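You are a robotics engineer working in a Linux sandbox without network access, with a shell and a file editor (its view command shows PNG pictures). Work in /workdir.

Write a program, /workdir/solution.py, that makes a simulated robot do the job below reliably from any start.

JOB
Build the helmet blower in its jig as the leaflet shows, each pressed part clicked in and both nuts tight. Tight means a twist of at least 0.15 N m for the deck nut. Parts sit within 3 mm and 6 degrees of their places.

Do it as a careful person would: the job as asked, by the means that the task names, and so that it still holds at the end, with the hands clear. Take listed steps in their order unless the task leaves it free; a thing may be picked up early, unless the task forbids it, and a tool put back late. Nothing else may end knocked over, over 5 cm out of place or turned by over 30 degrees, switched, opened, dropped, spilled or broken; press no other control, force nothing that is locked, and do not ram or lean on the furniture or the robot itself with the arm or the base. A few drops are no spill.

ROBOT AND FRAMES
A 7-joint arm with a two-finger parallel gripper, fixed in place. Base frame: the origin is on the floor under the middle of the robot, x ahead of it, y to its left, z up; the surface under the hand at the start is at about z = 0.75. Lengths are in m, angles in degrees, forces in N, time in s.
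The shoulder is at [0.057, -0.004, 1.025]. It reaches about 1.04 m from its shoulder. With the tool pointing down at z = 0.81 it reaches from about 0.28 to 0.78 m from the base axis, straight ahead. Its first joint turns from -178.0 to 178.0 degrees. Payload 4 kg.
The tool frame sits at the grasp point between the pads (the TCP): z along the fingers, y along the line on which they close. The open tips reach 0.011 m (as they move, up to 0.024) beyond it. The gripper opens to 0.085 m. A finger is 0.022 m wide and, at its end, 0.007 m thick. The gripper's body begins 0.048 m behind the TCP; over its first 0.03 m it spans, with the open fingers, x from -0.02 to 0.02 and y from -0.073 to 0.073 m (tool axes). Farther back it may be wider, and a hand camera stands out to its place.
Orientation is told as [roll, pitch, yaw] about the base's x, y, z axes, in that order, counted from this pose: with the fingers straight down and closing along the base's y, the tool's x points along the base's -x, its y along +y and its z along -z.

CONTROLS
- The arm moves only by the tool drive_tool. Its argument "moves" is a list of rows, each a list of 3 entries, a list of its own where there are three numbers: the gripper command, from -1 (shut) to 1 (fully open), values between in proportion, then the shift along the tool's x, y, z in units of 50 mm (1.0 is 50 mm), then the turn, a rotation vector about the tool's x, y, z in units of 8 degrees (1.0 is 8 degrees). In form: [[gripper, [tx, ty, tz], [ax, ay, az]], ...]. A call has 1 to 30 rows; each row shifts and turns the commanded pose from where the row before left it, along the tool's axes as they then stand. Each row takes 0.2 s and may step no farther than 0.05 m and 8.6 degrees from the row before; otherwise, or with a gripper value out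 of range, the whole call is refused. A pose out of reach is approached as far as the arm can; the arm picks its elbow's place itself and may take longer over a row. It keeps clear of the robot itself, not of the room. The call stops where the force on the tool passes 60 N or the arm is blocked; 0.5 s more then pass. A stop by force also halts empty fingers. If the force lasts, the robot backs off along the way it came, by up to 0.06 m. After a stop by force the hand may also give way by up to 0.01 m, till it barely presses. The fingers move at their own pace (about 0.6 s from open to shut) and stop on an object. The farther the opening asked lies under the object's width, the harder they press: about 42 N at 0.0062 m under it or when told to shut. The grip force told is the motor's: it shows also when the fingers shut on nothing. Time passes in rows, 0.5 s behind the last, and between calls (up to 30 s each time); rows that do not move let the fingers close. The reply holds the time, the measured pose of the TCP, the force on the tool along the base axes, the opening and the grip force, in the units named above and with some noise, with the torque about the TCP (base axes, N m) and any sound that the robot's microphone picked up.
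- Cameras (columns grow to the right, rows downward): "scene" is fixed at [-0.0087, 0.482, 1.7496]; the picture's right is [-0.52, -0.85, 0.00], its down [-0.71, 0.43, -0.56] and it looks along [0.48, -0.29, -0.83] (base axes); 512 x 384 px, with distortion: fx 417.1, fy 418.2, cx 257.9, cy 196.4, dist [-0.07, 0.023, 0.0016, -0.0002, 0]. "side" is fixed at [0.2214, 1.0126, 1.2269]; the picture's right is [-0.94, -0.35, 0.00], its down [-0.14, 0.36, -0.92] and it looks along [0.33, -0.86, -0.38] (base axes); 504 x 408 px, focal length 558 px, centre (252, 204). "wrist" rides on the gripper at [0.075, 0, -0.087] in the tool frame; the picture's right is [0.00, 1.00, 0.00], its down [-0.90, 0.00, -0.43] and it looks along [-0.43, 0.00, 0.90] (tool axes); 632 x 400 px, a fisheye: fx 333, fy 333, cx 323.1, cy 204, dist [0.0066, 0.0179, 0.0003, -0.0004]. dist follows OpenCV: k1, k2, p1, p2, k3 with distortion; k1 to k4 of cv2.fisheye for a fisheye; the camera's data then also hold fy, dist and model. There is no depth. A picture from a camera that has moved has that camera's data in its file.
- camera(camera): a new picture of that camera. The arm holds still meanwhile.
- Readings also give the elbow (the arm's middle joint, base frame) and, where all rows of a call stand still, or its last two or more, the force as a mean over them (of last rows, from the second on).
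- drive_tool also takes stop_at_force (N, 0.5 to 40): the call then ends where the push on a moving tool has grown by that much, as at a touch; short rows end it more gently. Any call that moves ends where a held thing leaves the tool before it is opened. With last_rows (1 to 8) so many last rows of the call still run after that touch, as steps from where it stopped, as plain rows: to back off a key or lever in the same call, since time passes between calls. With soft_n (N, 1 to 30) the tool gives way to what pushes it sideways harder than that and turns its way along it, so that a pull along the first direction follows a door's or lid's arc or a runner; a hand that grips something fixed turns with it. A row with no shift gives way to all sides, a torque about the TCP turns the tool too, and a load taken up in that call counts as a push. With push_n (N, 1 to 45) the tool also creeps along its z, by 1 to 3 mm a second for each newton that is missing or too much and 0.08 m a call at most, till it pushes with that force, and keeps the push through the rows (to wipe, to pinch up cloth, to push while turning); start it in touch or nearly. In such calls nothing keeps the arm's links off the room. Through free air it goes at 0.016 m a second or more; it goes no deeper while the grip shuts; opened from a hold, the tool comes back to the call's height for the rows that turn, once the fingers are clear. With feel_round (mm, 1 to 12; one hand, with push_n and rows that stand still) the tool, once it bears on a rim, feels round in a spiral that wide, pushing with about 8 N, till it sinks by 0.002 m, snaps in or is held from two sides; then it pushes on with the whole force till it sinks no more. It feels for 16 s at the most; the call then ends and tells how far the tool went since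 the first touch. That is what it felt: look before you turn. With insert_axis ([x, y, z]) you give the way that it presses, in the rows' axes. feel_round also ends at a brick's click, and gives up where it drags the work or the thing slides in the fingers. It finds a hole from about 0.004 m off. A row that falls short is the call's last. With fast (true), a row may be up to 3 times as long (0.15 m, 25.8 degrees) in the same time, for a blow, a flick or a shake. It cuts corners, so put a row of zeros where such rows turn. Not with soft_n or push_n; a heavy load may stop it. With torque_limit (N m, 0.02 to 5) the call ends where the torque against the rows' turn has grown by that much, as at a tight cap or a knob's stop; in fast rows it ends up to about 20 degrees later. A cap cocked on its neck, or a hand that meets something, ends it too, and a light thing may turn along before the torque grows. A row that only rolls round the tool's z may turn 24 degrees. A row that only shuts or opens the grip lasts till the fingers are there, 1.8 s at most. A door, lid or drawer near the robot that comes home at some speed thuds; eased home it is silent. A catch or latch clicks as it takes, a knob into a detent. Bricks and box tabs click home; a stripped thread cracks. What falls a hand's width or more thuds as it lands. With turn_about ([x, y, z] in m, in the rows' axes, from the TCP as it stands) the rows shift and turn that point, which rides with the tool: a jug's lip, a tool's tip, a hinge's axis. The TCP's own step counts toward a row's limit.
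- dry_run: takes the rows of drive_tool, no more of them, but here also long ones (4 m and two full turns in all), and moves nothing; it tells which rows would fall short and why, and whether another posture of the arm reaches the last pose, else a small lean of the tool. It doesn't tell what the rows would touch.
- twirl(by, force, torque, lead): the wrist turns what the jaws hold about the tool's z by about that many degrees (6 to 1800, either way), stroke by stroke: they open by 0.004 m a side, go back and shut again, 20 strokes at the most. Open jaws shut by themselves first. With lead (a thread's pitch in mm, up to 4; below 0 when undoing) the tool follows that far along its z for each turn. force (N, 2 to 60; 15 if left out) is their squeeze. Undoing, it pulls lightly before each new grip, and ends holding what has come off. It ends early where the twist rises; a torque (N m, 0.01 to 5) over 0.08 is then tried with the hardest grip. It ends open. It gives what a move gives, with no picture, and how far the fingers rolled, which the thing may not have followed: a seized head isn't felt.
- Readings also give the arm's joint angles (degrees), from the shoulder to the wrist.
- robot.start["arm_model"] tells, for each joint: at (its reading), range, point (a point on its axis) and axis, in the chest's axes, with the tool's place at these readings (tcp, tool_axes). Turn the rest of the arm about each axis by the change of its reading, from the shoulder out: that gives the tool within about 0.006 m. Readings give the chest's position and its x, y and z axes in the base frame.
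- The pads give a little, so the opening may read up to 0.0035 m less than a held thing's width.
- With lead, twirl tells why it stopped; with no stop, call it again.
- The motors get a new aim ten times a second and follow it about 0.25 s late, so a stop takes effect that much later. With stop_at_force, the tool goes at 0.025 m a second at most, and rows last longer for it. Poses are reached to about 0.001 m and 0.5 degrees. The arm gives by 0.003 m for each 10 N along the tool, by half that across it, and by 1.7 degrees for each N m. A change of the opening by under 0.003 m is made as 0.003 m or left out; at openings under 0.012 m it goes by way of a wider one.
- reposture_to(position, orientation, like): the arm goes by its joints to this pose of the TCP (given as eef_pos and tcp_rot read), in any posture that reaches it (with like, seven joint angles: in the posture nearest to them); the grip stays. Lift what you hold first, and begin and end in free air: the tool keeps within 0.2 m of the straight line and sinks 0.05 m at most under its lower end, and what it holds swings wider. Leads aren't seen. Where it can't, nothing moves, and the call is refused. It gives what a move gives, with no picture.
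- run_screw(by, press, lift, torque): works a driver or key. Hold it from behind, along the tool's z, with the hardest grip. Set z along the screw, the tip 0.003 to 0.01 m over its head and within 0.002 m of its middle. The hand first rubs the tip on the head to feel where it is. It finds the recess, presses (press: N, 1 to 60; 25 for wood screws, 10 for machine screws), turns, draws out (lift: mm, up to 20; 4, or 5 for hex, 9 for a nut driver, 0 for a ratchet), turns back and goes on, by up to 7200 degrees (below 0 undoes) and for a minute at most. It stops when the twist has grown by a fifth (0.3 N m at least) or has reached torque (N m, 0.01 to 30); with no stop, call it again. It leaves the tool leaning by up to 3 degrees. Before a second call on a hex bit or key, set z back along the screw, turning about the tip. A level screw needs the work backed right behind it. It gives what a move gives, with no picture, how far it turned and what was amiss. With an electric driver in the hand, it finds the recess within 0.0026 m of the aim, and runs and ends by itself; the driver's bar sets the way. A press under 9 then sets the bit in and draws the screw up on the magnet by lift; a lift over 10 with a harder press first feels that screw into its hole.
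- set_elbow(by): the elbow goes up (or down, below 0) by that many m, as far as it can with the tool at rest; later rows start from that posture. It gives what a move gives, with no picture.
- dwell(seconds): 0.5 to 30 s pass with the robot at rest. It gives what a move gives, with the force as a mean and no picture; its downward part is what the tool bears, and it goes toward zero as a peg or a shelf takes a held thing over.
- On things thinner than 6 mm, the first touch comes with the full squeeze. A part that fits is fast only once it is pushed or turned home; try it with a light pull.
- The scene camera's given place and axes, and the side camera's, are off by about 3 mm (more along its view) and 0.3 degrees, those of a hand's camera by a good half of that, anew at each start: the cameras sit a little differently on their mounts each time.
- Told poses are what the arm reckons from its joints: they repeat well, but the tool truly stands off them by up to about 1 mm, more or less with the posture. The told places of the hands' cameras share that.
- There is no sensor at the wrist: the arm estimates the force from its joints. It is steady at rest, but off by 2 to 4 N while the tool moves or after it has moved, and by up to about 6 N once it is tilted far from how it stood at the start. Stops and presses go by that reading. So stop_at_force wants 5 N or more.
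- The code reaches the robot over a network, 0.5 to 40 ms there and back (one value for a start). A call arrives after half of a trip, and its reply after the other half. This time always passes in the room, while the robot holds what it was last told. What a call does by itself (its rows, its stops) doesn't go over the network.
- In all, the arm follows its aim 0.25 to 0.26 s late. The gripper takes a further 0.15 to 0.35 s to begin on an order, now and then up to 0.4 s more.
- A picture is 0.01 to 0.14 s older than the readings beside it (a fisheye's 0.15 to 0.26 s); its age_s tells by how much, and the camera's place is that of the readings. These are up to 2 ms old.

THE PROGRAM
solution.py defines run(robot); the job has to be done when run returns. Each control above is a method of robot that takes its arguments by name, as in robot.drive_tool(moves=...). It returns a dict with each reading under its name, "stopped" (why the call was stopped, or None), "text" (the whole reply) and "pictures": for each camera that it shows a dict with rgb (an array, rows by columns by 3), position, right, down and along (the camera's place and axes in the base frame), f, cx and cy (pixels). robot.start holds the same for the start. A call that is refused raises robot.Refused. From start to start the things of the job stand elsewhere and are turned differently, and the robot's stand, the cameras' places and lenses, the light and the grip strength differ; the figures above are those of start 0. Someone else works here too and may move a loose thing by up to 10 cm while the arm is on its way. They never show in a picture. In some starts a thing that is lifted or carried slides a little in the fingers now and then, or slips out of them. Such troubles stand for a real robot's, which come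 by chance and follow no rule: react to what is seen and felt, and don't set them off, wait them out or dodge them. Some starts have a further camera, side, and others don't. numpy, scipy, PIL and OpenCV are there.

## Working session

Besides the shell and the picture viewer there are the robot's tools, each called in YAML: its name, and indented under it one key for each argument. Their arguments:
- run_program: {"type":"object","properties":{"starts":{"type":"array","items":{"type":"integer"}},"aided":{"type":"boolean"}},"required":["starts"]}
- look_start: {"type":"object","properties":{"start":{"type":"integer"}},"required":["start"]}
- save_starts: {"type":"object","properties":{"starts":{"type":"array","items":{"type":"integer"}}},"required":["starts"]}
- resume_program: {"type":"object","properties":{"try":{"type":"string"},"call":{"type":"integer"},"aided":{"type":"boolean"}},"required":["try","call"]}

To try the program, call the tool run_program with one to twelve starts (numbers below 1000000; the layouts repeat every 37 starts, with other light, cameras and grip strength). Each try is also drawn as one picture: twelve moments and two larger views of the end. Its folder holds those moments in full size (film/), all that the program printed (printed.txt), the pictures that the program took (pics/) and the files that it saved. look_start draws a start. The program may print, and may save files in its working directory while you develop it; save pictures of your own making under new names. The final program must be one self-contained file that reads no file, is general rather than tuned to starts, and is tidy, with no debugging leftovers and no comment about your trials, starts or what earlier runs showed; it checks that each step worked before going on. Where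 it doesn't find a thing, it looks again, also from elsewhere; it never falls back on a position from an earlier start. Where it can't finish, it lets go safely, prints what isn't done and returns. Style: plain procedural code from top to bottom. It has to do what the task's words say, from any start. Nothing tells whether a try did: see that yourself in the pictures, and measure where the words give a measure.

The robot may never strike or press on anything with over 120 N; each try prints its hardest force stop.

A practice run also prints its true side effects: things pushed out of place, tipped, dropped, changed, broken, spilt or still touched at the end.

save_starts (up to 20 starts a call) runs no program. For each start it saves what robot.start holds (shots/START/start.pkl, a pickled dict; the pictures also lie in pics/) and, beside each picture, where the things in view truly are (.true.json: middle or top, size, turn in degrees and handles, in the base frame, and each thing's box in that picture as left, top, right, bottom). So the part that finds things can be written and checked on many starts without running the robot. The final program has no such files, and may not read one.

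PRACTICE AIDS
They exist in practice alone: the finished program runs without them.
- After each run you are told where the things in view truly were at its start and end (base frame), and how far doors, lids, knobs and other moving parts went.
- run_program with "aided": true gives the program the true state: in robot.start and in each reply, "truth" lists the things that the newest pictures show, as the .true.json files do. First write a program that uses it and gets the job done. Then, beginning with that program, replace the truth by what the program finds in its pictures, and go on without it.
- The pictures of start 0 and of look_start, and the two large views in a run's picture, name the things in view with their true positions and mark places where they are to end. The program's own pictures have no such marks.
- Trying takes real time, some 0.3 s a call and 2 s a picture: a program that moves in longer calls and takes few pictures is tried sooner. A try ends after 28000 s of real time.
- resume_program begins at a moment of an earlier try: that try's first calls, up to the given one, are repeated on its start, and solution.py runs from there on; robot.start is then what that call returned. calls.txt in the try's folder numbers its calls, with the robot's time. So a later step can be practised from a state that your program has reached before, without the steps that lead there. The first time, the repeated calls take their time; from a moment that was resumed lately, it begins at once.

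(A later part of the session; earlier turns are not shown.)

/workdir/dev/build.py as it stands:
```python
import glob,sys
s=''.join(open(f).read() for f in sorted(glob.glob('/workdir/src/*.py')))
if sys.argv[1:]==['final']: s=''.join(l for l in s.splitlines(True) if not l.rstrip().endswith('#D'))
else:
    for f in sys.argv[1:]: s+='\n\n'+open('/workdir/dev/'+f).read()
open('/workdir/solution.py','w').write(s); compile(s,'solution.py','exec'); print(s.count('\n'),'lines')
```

```bash
cd /workdir; cat src/70_handle.py src/75_fit.py
```

```text
# ---------------------------------------------------------------- looking closely

def close_views(target, reach, skip, number=2):
    """Pictures of a spot from near by, from sides as different as the arm allows."""
    outward = np.cross(-UP, np.r_[unit(target[:2] - S.shoulder[:2]), 0])
    bodies, blockers = surroundings(), blockers_near(target, skip)
    around = target + reach * np.array([(0.7, 0, 0), (-0.7, 0, 0), (0, 0.7, 0), (0, -0.7, 0), (0, 0, 0)])
    points, options = hand_points(round(S.opening / MM))[::2], []
    for wrist, lean in itertools.product(range(-120, 121, 30), (0, 14, 28, 42)):
        for far in max(0.16, 0.12 + 0.9 * reach) + np.arange(0, 0.17, 0.02):
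            goal = camera_pose(target, far, tool_at(target, wrist, np.radians(lean) * outward))
            if np.isfinite(strain(goal)) and gap(apply(goal, points), bodies, 0.018) >= 0.018:
                eye, hid = apply(goal, CAMERA_AT), np.zeros(len(around), bool)
                for T, prisms in blockers:
                    hid |= hidden(prisms, apply(inv(T), around), apply(inv(T), eye))
                options.append((strain(goal) + 10 * far + 3 * hid.mean() + lean / 100, goal, unit(eye - target)))
                break
    views, taken = [], []
    while options and len(views) < number:
        costs = [cost + 0.2 * abs(lean_and_wrist(goal)[1] - lean_and_wrist(S.aim)[1]) / 90
                 + sum(max(0, 48 - angle_between(way, other)) for other in taken) / 12 for cost, goal, way in options]
        _, goal, way = options.pop(int(np.argmin(costs)))
        travel(goal)
        views.append(look())
        taken.append(way)
    return views


def shaft_hole_contrast(T, views):
    """How much darker than its surroundings the timer shaft's hole would be, if the deck stood at T."""
    ring = np.array([(np.cos(a), np.sin(a), 0) for a in np.arange(8) * np.pi / 4])
    points = apply(T, (np.r_[TIMER_AT, 44] + np.vstack([1.2 * ring, 6 * ring])) * MM)
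    total = 0.0
    for view in views:
        if in_sight(view, points, [(T, SHAPES["deck"]["solids"])]).all():
            grey = sample(view["image"], project(view, apply(inv(view["T"]), points))[None])[0].mean(1)
            total += grey[8:].mean() - grey[:8].mean()
    return total


def measure(kind, guess, views, blockers):
    """Fits a part near a guessed pose, resting on what is under it unless it clearly does not: (share, pose)."""
    model = SHAPES[kind]
    free, free_share = fit(model, guess, views, leeway(3, 5), blockers)
    skin, flat = apply(inv(S.jig) @ free, model["skin"]), level(kind, free)
    options = [(0.8 * free_share, raised(free, max(0.0, ground(skin).min() - skin[:, 2].min())))]
    for rest in ways_to_rest(model, flat):
        tipped = angle_between(rest[2, :3], flat[2, :3]) > 1
        prior = leeway((2, 2, 0.5), (2, 2, 3)) if tipped else leeway((2, 2, 0.01), (0.01, 0.01, 3))
        rest, share = fit(model, rest, views, prior, blockers, (3, 2, 1.5, 1.5))
        if abs(rest[2, 3] - free[2, 3]) < 3.5 * MM and angle_between(rest[2, :3], free[2, :3]) < 5:
            share = max(share, 0.8 * free_share + 0.15 * share)
        options.append((0.95 * share if tipped else share, rest))
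    log("measure", *[f"{s:.2f}" + brief(T) for s, T in options])  #D
    return max(options, key=lambda item: item[0])


def check_neighbours(view, part):
    """Notes the other loose parts that the view should show and does not."""
    eye = view["T"][:3, 3]
    for other in loose_parts():
        model = SHAPES[other.kind]
        middle = apply(other.T, model["middle"])
        if other is not part and not other.faint and norm(middle - eye) < 0.33:
            blockers = blockers_near(middle, [other.name])
            if share_in_sight(model, other.T, view, blockers) > 0.85:
                score = slide(model, other.T, [view], grid(2 * MM, 1 * MM), blockers).max()
                other.missed = other.missed or score < 0.38
                if score < 0.38: log("MISSED", other.name, round(score, 2), brief(other.T), against_truth(other, other.T))  #D


def second_opinion(part, views):
    """The pose, if any, that close views suggest for a fallen part when all attitudes are tried again."""
    known, part.T = part.T, None
    for view in views:
        view["new"] = new_edges(view)
    _, T = match_any_attitude(part.kind, apply(known, SHAPES[part.kind]["middle"]), views)
    part.T = known
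    return [] if T is None else [T]


def inspect(part):
    """Measures where a loose part rests, and forgets its place if it is not there."""
    model = SHAPES[part.kind]
    middle = apply(part.T, model["middle"])
    set_opening(0.06)
    views = close_views(middle, model["reach"], [part.name], 4 if part.askew else 2)
    blockers = blockers_near(middle, [part.name])
    guesses = look_alikes(part.kind, best_match(model, [part.T], views, grid(8 * MM, 0.75 * MM), blockers)[0][1])
    if part.askew:
        guesses += second_opinion(part, views)
    found = [measure(part.kind, T, views, blockers) for T in guesses]
    share, T = max(found, key=lambda item: shaft_hole_contrast(item[1], views) if part.kind == "deck" else item[0])
    log("inspect", part.name, round(share, 2), brief(T), "moved", small(inv(part.T) @ T), against_truth(part, T))  #D
    if share > 0.28 and colour_share(part.kind, T, views, blockers) > 0.3:
        part.faint = part.faint or (part.missed and norm(apply(T, model["middle"]) - middle) < 2 * MM)
        part.T, part.missed = T, False
        for view in views:
            check_neighbours(view, part)
    else:
        lose(part, middle)


def lose(part, spot):
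    part.T, part.last_seen = None, spot
    part.parked = part.way_known = part.missed = part.askew = False


def locate(part):
    """Makes sure of a loose part's place, searching for it where need be."""
    for _ in range(4):
        searched = part.T is None
        if searched:
            search_for(part)
        inspect(part)
        if part.T is not None:
            return
        if searched:
            S.mistaken.append((part.kind, part.last_seen))
    raise Stuck("the " + part.name + " can not be found")


def loose_parts():
    return [part for part in S.parts if not part.fixed and part.T is not None]


def missed_parts():
    return [part for part in loose_parts() if part.missed]


# ---------------------------------------------------------------- taking and putting down

def height_to_clear(part, tool):
    """How far the open hand has to rise from that pose for its tips to be over the part."""
    tips = apply(tool, hand_points(round(S.opening / MM)))[:, 2].min()
    return max(apply(part.T, SHAPES[part.kind]["skin"])[:, 2].max() - tips, 0.005) + 0.01


def way_out():
    """Waypoints that lift the held part, with a step aside if something is in the way of going straight up."""
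    points, bodies = apply(S.aim, carried_points()), things()
    way = np.array([(0.5, 0.5, 0.004), (1, 1, 0.008), (1, 1, 0.016), (1, 1, 0.024), (1, 1, 0.032), (1, 1, 0.04)])

    def tightness(aside):
        return sum(1 * MM - gap(points + step, bodies, 1 * MM) for step in way * np.r_[aside, 1]) + 0.1 * norm(aside)

    if tightness(np.zeros(2)) < 1 * MM:
        return [within_reach(raised(S.aim, 0.02))]
    aside = min(grid(0.012, 0.003)[:, :2], key=tightness)
    log("way out", aside / MM, tightness(aside) / MM, tightness(np.zeros(2)) / MM)  #D
    return [within_reach(shift(*aside, rise) @ S.aim) for rise in (0.008, 0.04)]


def last_look(part):
    """Checks from right over a part that it and its neighbours are still there, and refines its place."""
    model, view, blockers = SHAPES[part.kind], look(), blockers_near(part.T[:3, 3], [part.name])
    if share_in_sight(model, part.T, view, blockers) > 0.2:
        T, share = fit(model, part.T, [view], leeway((2, 2, 0.05), (0.01, 0.01, 2)), blockers)
        moved = apply(T, model["middle"]) - apply(part.T, model["middle"])
        log("hover", round(share, 2), small(inv(part.T) @ T), against_truth(part, T))  #D
        if share < 0.22 or norm(moved) > 3 * MM:
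            raise Trouble("the " + part.name + " is no longer where it was")
        part.T = shift(*moved) @ part.T if is_round(part.kind) else T
    check_neighbours(view, part)
    if missed_parts():
        S.grasps_tried.pop()
        raise Trouble("the " + missed_parts()[0].name + " is not seen where it was")


def pick_up(part, plan):
    part.T = plan.T
    S.opening = min(plan.width + 2 * plan.margin, WIDEST)
    hover = height_to_clear(part, part.T @ plan.G)
    travel(within_reach(raised(part.T @ plan.G, hover)), settle=3)
    S.grasps_tried.append(part.T @ plan.G)
    last_look(part)
    grasp = part.T @ plan.G
    if not move(raised(grasp, hover - 0.005)) or feel_toward(grasp, 8, 0.005):
        raise Trouble("the fingers met something on the way down to the " + part.name)
    set_opening(plan.width - 0.009)
    log("grip", round(S.width / MM, 2), "of", plan.width / MM, S.reply["grip_force"], small(inv(grasp) @ S.tool))  #D
    if not -0.0045 < S.width - plan.width < 0.0015:
        set_opening(plan.width + 2 * plan.margin)
        raise Trouble("the fingers did not close on the " + part.name + " as they should")
    along_pads = untwist(inv(S.tool) @ grasp) * [1, 0, 1, 0, 1, 0]
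    S.held, S.hold, S.plan, S.grip_width = part, twist(along_pads) @ inv(plan.G), plan, S.width
    if not move(*way_out(), step=0.008):
        raise Trouble("the " + part.name + " did not come up")
    S.grasps_tried.clear()


def still_held():
    return S.width > S.grip_width - 0.004


def check_hold():
    if not still_held():
        raise Trouble("the " + S.held.name + " slipped out of the fingers")


def tool_for(target):
    return target @ inv(S.hold)


def rise_over(part):
    move(within_reach(raised(S.aim, height_to_clear(part, S.tool) + 0.015)), step=0.012)


def let_go():
    part = S.held
    part.T, part.askew, S.held = S.tool @ S.hold, False, None
    set_opening(S.plan.width + 2 * S.plan.end_margin)
    rise_over(part)


def put_down():
    part, goal = S.held, tool_for(S.plan.P)
    travel(raised(goal, 0.012))
    check_hold()
    feel_toward(raised(goal, -0.003), 6, 0.002)
    log("put", round(over(goal) / MM, 1), S.reply["ft_force"], bool(S.reply["stopped"]), against_truth(part, S.plan.P))  #D
    let_go()
    part.T, part.parked = S.plan.P, True
    part.spots.append(apply(part.T, SHAPES[part.kind]["middle"]))
    if S.plan.leads_to == "topple":
        lose(part, S.plan.P[:3, 3])


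def free_the_hand():
    """After a trouble: notes what the hand has lost, rises, and sets down what it still holds."""
    drive([S.aim] * 3)
    part = S.held
    if part is not None and not still_held():
        lose(part, S.tool[:3, 3])
        S.held = None
    move(within_reach(raised(S.aim, 0.03 if S.held else 0.06)), step=0.012)
    if S.held is not None:
        plan, bodies = S.plan, surroundings()
        places = [(cost + tool_cost(P @ plan.G), P) for cost, P in parking_places(part, plan.P)]
        roomy = (P for cost, P in sorted(places, key=lambda item: item[0]) if np.isfinite(cost)
                 and np.isfinite(room_for_hand(P @ plan.G, plan.width, bodies, (P, SHAPES[part.kind]))[0]))
        plan.P = next(roomy, plan.T)
        put_down()


# ---------------------------------------------------------------- fitting parts

CLICKS_IN = ("motor", "fan", "timer", "cutout", "wheel", "duct", "guard", "prop")
ONE_WAY_UP = ("cutout", "duct")  # look the same both ways up, but click in only one
# The opening with which the fingertips bear on each kind's top, and that top's height (mm).
TOPS = {"motor": (12, 28), "fan": (0, 21.5), "filter": (0, 47.7), "timer": (13, 39.8), "cutout": (0, 27.7), "deck": (43, 59),
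        "nut": (0, 12), "wheel": (0, 13.7), "heater": (29, 30), "duct": (47, 90), "guard": (0, 34.5), "prop": (0, 85.2)}
NUT = 0.022


def line_up(part):
    """Brings the held part just over its seat, by a close look at what takes it. Returns the seated tool pose."""
    host, P = named(part.host), S.plan.P
    if feel_toward(raised(tool_for(P), part.depth + 0.006), 8, 0.005):
        move(raised(S.aim, 0.004))
    drive([S.aim] * 2)
    check_hold()
    blockers = blockers_near(P[:3, 3], [host.name]) + [(S.tool @ S.hold, SHAPES[part.kind]["solids"])]
    model, view = SHAPES[host.kind], look()
    T, share = fit(model, host.T, [view], leeway((1, 1, 0.1), (0.01, 0.01, 0.2)), blockers, (3, 2, 1.5, 1.5))
    log("host", round(share, 2), small(inv(host.T) @ T), round(share_in_sight(model, host.T, view, blockers), 2))  #D
    if share < 0.15 and share_in_sight(model, host.T, view, blockers) > 0.25:
        raise Trouble("the " + host.name + " is not seen where it was")
    goal = tool_for(T @ inv(host.T) @ P if share > 0.25 else P)
    move(raised(goal, over(goal)), settle=1)
    return goal


def enter(part, attempt):
    """Lowers the held part into its seat and pushes it in as hard as the grip safely bears.
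    Returns how far over the seat it then is."""
    goal = line_up(part)
    log("lined", small(inv(raised(goal, over(goal))) @ S.tool), against_truth(part, S.tool @ S.hold))  #D
    feel_toward(raised(goal, 0.002 if part.kind == "nut" else -0.002), 6)
    log("entered", round(over(goal) / MM, 1), "of", part.depth / MM, small(inv(goal) @ S.tool), S.reply["ft_force"], S.clicked, against_truth(part, S.tool @ S.hold))  #D
    if over(goal) > part.depth - 0.0015:
        push_down(8)
        push_down(0)
        log("leaned", round(over(goal) / MM, 1), S.reply["ft_force"], S.clicked)  #D
    if over(goal) > part.depth - 0.0015:
        drive([S.aim] * 2, push_n=8, feel_round=2.5 + attempt, insert_axis=(-S.tool[2, :3]).tolist())
        log("felt", round(over(goal) / MM, 1), small(inv(goal) @ S.tool), S.reply["text"].split("\n")[-2:], S.clicked, against_truth(part, S.tool @ S.hold))  #D
    before = np.inf
    while part.kind != "nut" and not S.clicked and -0.002 < over(goal) < before - 0.001:
        before = over(goal)
        push_down(17 if part.kind in CLICKS_IN else 8)
        log("pressed", 0, round(over(goal) / MM, 1), small(inv(goal) @ S.tool), S.reply["ft_force"], S.clicked, against_truth(part, S.tool @ S.hold))  #D
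    push_down(0)
    check_hold()
    return over(goal)


def insert(part):
    """Puts the held part into its seat and lets go of it there. Returns how far over the seat it is."""
    travel(raised(tool_for(S.plan.P), part.approach))
    S.clicked = False
    for attempt in range(3):
        height = enter(part, attempt)
        if S.clicked or height < part.depth - 0.0017:
            part.seated = True
            let_go()
            part.T = raised(part.T, S.plan.P[2, 3] - part.T[2, 3])
            return height
        move(raised(S.aim, 0.008), step=0.004)
    raise Trouble("the " + part.name + " does not go in")


def poke(part, force):
    """Presses on a seated part's top with the fingertips. Returns how far the part then stands over its seat."""
    opening, top = np.array(TOPS[part.kind]) * MM
    set_opening(opening)
    spot, bodies = part.T[:3, 3] + (top + fingertip(opening)) * UP, surroundings([part.name])
    points, now = hand_points(round(opening / MM)), lean_and_wrist(S.aim)[1]
    tools = [tool_at(spot, wrist) for wrist in sorted(range(-130, 131, 10), key=lambda wrist: abs(wrist - now))]
    goal = max(tools, key=lambda T: gap(apply(T, points), bodies, 0.006))
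    travel(raised(goal, SHAPES[part.kind]["skin"][:, 2].max() - top + part.depth + 0.004))
    feel_toward(raised(goal, -GIVE * force - 0.008), force, 0.002)
    height = over(goal)
    log("poked", force, round(height / MM, 1), small(inv(goal) @ S.tool), S.reply["ft_force"], bool(S.reply["stopped"]), S.clicked, heard(), against_truth(part, part.T))  #D
    rise_over(part)
    return height


def press_home(part):
    """Presses a seated part till it clicks, if it is of that kind, and feels whether it sits as low as it should."""
    for force in (28, 40) if part.kind in CLICKS_IN else (10,):
        height = poke(part, force)
        if S.clicked:
            return
    if abs(height) > 0.003:
        part.seated, part.askew = False, True
        raise Trouble("the " + part.name + " does not sit right")
    if part.kind in ONE_WAY_UP and part.turnovers < 2:
        part.T, part.turnovers = turned_over(part.kind, part.T), part.turnovers + 1
        part.seated, part.parked, part.way_known = False, False, True
        raise Trouble("the " + part.name + " does not click in this way up")
    if part.kind in CLICKS_IN:
        print("The", part.name, "is down on its seat, but no click was heard.")


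def grip_nut(part, wrist, squeeze):
    """Takes a new grip on a nut on its stud, from that turn of the wrist."""
    set_opening(NUT + 0.006)
    roll(lean_and_wrist(S.aim)[1] - wrist)
    tips = max(0.0055, 0.009 - 0.0006 * part.strokes)
    if not move(tool_at(part.T[:3, 3] + (tips + fingertip(NUT)) * UP, wrist), step=0.008, settle=1):
        raise Trouble("the hand can not get round the " + part.name)
    set_opening(NUT - squeeze)
    log("shut", part.strokes, round(S.width / MM, 1), S.reply["grip_force"], S.reply["ft_force"], against_truth(part, part.T))  #D
    gone, in_the_way = S.width < NUT - 0.003, S.width > NUT + 0.003
    if gone or in_the_way:
        set_opening(NUT + 0.006)
        if gone or part.strokes == 0:
            part.seated, part.askew, part.strokes = False, True, 0
        raise Trouble("the " + part.name + " is not between the fingers as it should be")


def withstands_twist():
    """Turns the gripped nut on a little. It is tight if its corners force the fingers apart instead of following them."""
    narrowest = S.width
    for _ in range(6):
        roll(12)
        narrowest = min(narrowest, S.width)
        log("twist", round(S.width / MM, 2), S.reply["grip_force"], S.reply["wrist_torque"][2], heard())  #D
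        if S.width > narrowest + 0.0008:
            return True
    return False


def screw_down(part):
    """Runs a nut that rests on its stud down, stroke by stroke, till it is tight and lies on the deck."""
    set_opening(NUT + 0.006)
    travel(tool_at(part.T[:3, 3] + (0.03 + fingertip(NUT)) * UP, 119))
    tight = False
    while not tight and part.strokes < 18:
        grip_nut(part, 119, 0.0035)
        drive([raised(S.aim, -0.001)])
        roll(238)
        part.strokes += 1
        if part.strokes >= 10:
            grip_nut(part, -40, 0.0055)
            tight = withstands_twist()
    set_opening(NUT + 0.006)
    rise_over(part)
    if not tight or abs(poke(part, 10)) > 0.003:
        raise Stuck("the " + part.name + " does not come tight on the deck")
```

```bash
cd /workdir; cat src/90_job.py; cat dev/w_log.py dev/w_goon.py dev/w_fmt.py; cat dev/lg.sh dev/lr.sh
```

```text
# ---------------------------------------------------------------- the job

def list_parts():
    """The leaflet's steps: each part, the part that takes it, its seat there and how deep it goes in (mm)."""
    steps = [("motor", "motor", "base", (0, 0, FLOOR), 8), ("fan", "fan", "base", (0, 0, 35), 11)]
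    steps += [(side + " filter", "filter", "base", (*at, FLOOR), 12) for side, at in zip(("right", "left"), SLOTS)]
    steps += [("timer", "timer", "base", (*TIMER_AT, FLOOR), 8), ("cutout", "cutout", "base", (*CUTOUT_AT, FLOOR), 8),
              ("deck", "deck", "base", (0, 0, RIM), 14)]
    steps += [(side + " nut", "nut", "deck", (*at, 44), 8.3) for side, at in zip(("right", "left"), STUDS)]
    steps += [("timer wheel", "wheel", "deck", (*TIMER_AT, 45), 10), ("heater ring", "heater", "deck", (0, 0, 44), 15),
              ("duct", "duct", "deck", (0, 0, 44), 15), ("guard", "guard", "duct", (0, 0, 82.3), 7.7)]
    steps += [("prop " + str(k + 1), "prop", "deck", (*at, 44), 9) for k, at in enumerate(CORNERS)]
    for name, kind, host, seat, depth in steps:
        part = new_part(name, kind)
        part.host, part.seat, part.depth = host, shift(*np.array(seat) * MM), depth * MM
        part.approach = {"deck": 65, "duct": 42}.get(kind, depth + 15) * MM


def find_jig():
    """Finds the jig roughly from the fixed camera and then with the wrist camera. Returns the views of the bench."""
    picture = S.robot.start["pictures"]["scene"]
    for aside in (0.4, -0.5, 0.0):
        _, S.jig = guess_jig(make_view(picture))
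        unwind(apply(S.jig, (-0.25, 0, 0)))
        views = survey(WHOLE_BENCH)
        jig = find_base(views)
        if jig is not None:
            S.jig = jig
            return views
        unwind(np.array([0.1, aside, 0.0]))
        picture = S.robot.camera(camera="scene")["pictures"]["scene"]
    raise Stuck("the jig can not be found")


def look_round():
    """Finds the jig and the parts."""
    views = find_jig()
    base = new_part("base", "base", S.jig, fixed=True)
    close = circle_round(0.012, 0.225)
    base.T = S.jig = calibrate_camera(close, S.jig)
    for view in views:
        view["T"] = view["told"] @ S.mount
    S.earlier = [bare(view) for view in views + close]
    del close
    find_parts(views)
    if any(part.T is None for part in S.parts):
        find_parts(views + survey(WHOLE_BENCH_AGAIN, (-60, -120, -90)))
    log("not found", [p.name for p in S.parts if p.T is None])  #D


def take_nearest(part):
    """Of the loose parts of one kind, lets the one nearest to the robot stand for this step."""
    alike = [other for other in loose_parts() if other.kind == part.kind]
    if alike:
        other = min(alike, key=lambda item: norm(item.T[:2, 3] - S.shoulder[:2]))
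        for key in ("T", "parked", "last_seen", "missed", "faint", "askew"):
            vars(part)[key], vars(other)[key] = vars(other)[key], vars(part)[key]


def clear_a_neighbour(part):
    """Moves away one of the loose parts that stand nearest to this one."""
    skin = apply(part.T, SHAPES[part.kind]["skin"])
    near = [(gap(skin, [(other.T, SHAPES[other.kind])], 0.08), other) for other in loose_parts() if other is not part]
    for far, other in sorted(near, key=lambda item: item[0]):
        if far < 0.08 and not other.parked:
            locate(other)
            plan = next_move(other, to_seat=False)
            log("plan neighbour", other.name, describe(plan))  #D
            if plan:
                pick_up(other, plan)
                put_down()
                return
    raise Stuck("the " + part.name + " can not be gripped where it is")


def transfer(part):
    """Takes a loose part to its seat, or a step toward that. Returns whether it is known to be home."""
    locate(part)
    for other in missed_parts():
        locate(other)
    plan = next_move(part)
    log("plan", part.name, describe(plan))  #D
    if plan is None:
        clear_a_neighbour(part)
        return False
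    pick_up(part, plan)
    if plan.leads_to != "seat":
        put_down()
        return False
    height = insert(part)
    return S.clicked if part.kind in CLICKS_IN else part.kind != "nut" and abs(height) < 0.0015


def fit_part(part):
    take_nearest(part)
    hand_is_free = True
    for _ in range(20):
        try:
            if not hand_is_free:
                free_the_hand()
                hand_is_free = True
            if not part.seated:
                part.fixed = transfer(part)
            if part.seated and not part.fixed:
                (screw_down if part.kind == "nut" else press_home)(part)
                part.fixed = True
        except Trouble as trouble:
            print("Trying again:", trouble)
            log("TROUBLE", trouble, S.reply["stopped"])  #D
            hand_is_free = False
        if part.fixed:
            part.T = S.plan.P
            return
    raise Stuck("the " + part.name + " could not be fitted")


def build():
    for part in S.parts:
        if not part.fixed:
            checkpoint(part)  #D
            fit_part(part)
            if part.kind == "deck":
                remember_the_deck()


def leave():
    """Sets down what the hand may still hold and takes it clear."""
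    for _ in range(3):
        try:
            free_the_hand()
            break
        except Trouble as trouble:
            print("Trying again:", trouble)
    move(within_reach(raised(S.aim, 0.05)))


def run(robot):
    begin(robot)
    list_parts()
    try:
        look_round()
        build()
        print("The blower is built.")
    except (Stuck, Trouble) as reason:
        print("Stopped:", reason)
        log("STUCK", reason)  #D
        print("Not done:", ", ".join(part.name for part in S.parts if not part.fixed))
    leave()
    log("FINISHED", [p.name for p in S.parts if not p.fixed])  #D
# dev wrapper: logs calls and prints to log.txt, keeps the pose and opening of each look
import sys, time, pickle, traceback, builtins
np.set_printoptions(precision=2, suppress=True, linewidth=200)
_run=run
class Spy:
    def __init__(s,r): s.r=r; s.start=r.start; s.Refused=r.Refused; s.n=0; s.looks=[]; s.f=open('calls_full.txt','w'); s.truth=r.start.get('truth')
    def __getattr__(s,name):
        def call(**kw):
            r=getattr(s.r,name)(**kw); s.n+=1
            if 'truth' in r: s.truth=r['truth']
            k={a:(b if a!='moves' else len(b)) for a,b in kw.items()}
            known=('t','eef_pos','tcp_rot','ft_force','wrist_torque','gripper_width','grip_force','joint angles')
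            extra=[l for l in r.get('text','').split('\n') if l.split(':')[0] not in known+('elbow','chest position','chest axes',"joints allow a turn about the tool's z of")]
            s.f.write(f"{s.n} {name} {k} "+' '.join(str(r[a]) for a in known if a in r)+' | '+' ; '.join(extra)[:500]+'\n'); s.f.flush()
            if name=='camera' and kw['camera']=='wrist':
                s.looks.append(dict(call=s.n,time=S.reply['t'],tool=S.tool,width=S.width,mount=S.mount,jig=S.jig,hold=S.hold,held=S.held and S.held.name,parts=[dict(vars(p)) for p in S.parts],truth=s.truth)); pickle.dump(s.looks,open('looks.pkl','wb'))
            return r
        return call
def log(*a): builtins.print(f"[{S.robot.n} {S.reply['t']:.0f}s {time.time()-T0:.0f}r]",*a,file=LOG,flush=True)
def run(robot):
    global LOG,T0
    T0=time.time(); LOG=open('log.txt','w')
    try: _run(Spy(robot))
    except BaseException: traceback.print_exc(file=LOG); LOG.flush(); builtins.print(traceback.format_exc()[-400:])
# dev: go on after a stuck part
def build():
    for part in S.parts:
        if not part.fixed:
            checkpoint(part)
            try: fit_part(part)
            except Stuck as e:
                log('STUCK',e); builtins.print('STUCK',e)
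                if part.name in ('deck',): raise
                free_the_hand()
            if part.kind=='deck': remember_the_deck()
builtins_print=print
def print(*a): log('PRINT',*a)
# dev formatting helpers
def brief(T):
    J=inv(S.jig)@T; return f"({J[0,3]*1e3:.1f},{J[1,3]*1e3:.1f},{J[2,3]*1e3:.1f} yaw{heading(J[:2,0] if abs(J[2,2])>.7 else J[:2,2]):.1f} tilt{angle_between(J[:3,2],UP):.1f})"
def small(T):
    v=untwist(T)*np.r_[[1e3]*3,[57.3]*3]; return '['+' '.join(f'{a:.1f}' for a in v)+']'
def describe(p):
    if p is None: return None
    a,b=lean_and_wrist(p.T@p.G),lean_and_wrist(p.P@p.G); tip=apply(p.G,(0,0,fingertip(p.width)))
    return f"{getattr(p,'leads_to','')} c{p.cost:.1f} w{p.width*1e3:.0f} tipz{tip[2]*1e3:.1f} m{p.margin*1e3:.0f}/{p.end_margin*1e3:.0f} lean{norm(a[0])*57.3:.0f}/{norm(b[0])*57.3:.0f} wrist{a[1]:.0f}/{b[1]:.0f}"+('' if getattr(p,'leads_to','')=='seat' else ' to'+brief(p.P))
TRUE_NAMES={'deck':'blower deck','duct':'air duct','prop':'liner prop','filter':'air filter','heater':'heater ring','guard':'nozzle guard','fan':'fan','timer':'timer','cutout':'thermal cutout','wheel':'timer wheel','motor':'fan motor','nut':'deck nut'}
def against_truth(part,T):
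    tr=getattr(S.robot,'truth',None)
    if not tr: return ''
    c=apply(T,SHAPES[part.kind]['middle']); l=[t for t in (tr['things'] if isinstance(tr,dict) else tr) if t['name']==TRUE_NAMES[part.kind]]
    if not l: return 'T?'
    t=min(l,key=lambda t:norm(c-t['centre'])); e=(c-t['centre'])*1e3
    return f"T({e[0]:.1f},{e[1]:.1f},{e[2]:.1f} z{t.get('foot_top_z')} tilt{t.get('tilt')} yaw{t.get('yaw')})"
def debug(kind,g,f): log('find',kind,*[f"{a:.2f}/{b:.2f}"+(brief(T) if b>0.33 else '') for (a,_),(b,T) in zip(g,f)])
def heard(): return [l for l in S.reply['text'].split('\n') if l.startswith('heard')]
def checkpoint(part):
    pickle.dump({k:v for k,v in vars(S).items() if k not in('robot','reply','earlier')},open(f'state{S.robot.n}.pkl','wb')); log('CHECKPOINT',part.name,'peakMB',__import__('resource').getrusage(0).ru_maxrss//1024)
def trace(*a): pass
#!/bin/bash
# lg.sh run pattern
egrep "$2" /workdir/runs/$1/log.txt | sed "s/'chest position[^']*',\? \?//; s/'chest axes[^']*',\? \?//; s/np.float64//g; s/; the commanded pose is now the measured one//; s/it sank and bears again, or is held from two sides/SANK/; s/the tool went since the first touch/went/" | cut -c1-${3:-260}
#!/bin/bash
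# lr.sh run c0 c1 [width] : log lines between two calls, compact
awk -v a=$2 -v b=$3 '{n=substr($1,2)+0} n>=a && n<=b' /workdir/runs/$1/log.txt | egrep -v " miss | measure | revisit | PRINT | find " | sed -E 's/ [0-9]+s [0-9]+r\]/]/; s/np.float64//g' | cut -c1-${4:-170}
```

```bash
cd /workdir; python3 dev/build.py w_fmt.py w_log.py w_goon.py; rm -rf src_016; cp -r src src_016; df -h /workdir | tail -1; du -sh runs; free -m; ps aux --sort=-%mem | head -5
```

```text
2144 lines
/dev/vda        252G  4.5G   77G   6% /
2.9G	runs
               total        used        free      shared  buff/cache   available
Mem:            3984         389        3549          13         295        3594
Swap:              0           0           0
USER       PID %CPU %MEM    VSZ   RSS TTY      STAT START   TIME COMMAND
root         1  0.7  0.3  66228 13784 ?        S<Ll 01:06   4:20 /process_api --firecracker-init --addr 0.0.0.0:2024 --max-ws-buffer-size 32768 --block-local-connections --log-vsock-port 5002 --control-vsock-port 5001 --listen-vsock-port 2024 --tcp-readiness-only --auth-required
agent    19022  0.0  0.1   7112  4188 ?        R    10:28   0:00 ps aux --sort=-%mem
agent     4576  0.0  0.0   5876  3348 ?        Ss   05:11   0:00 bash /dev/fd/3
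```

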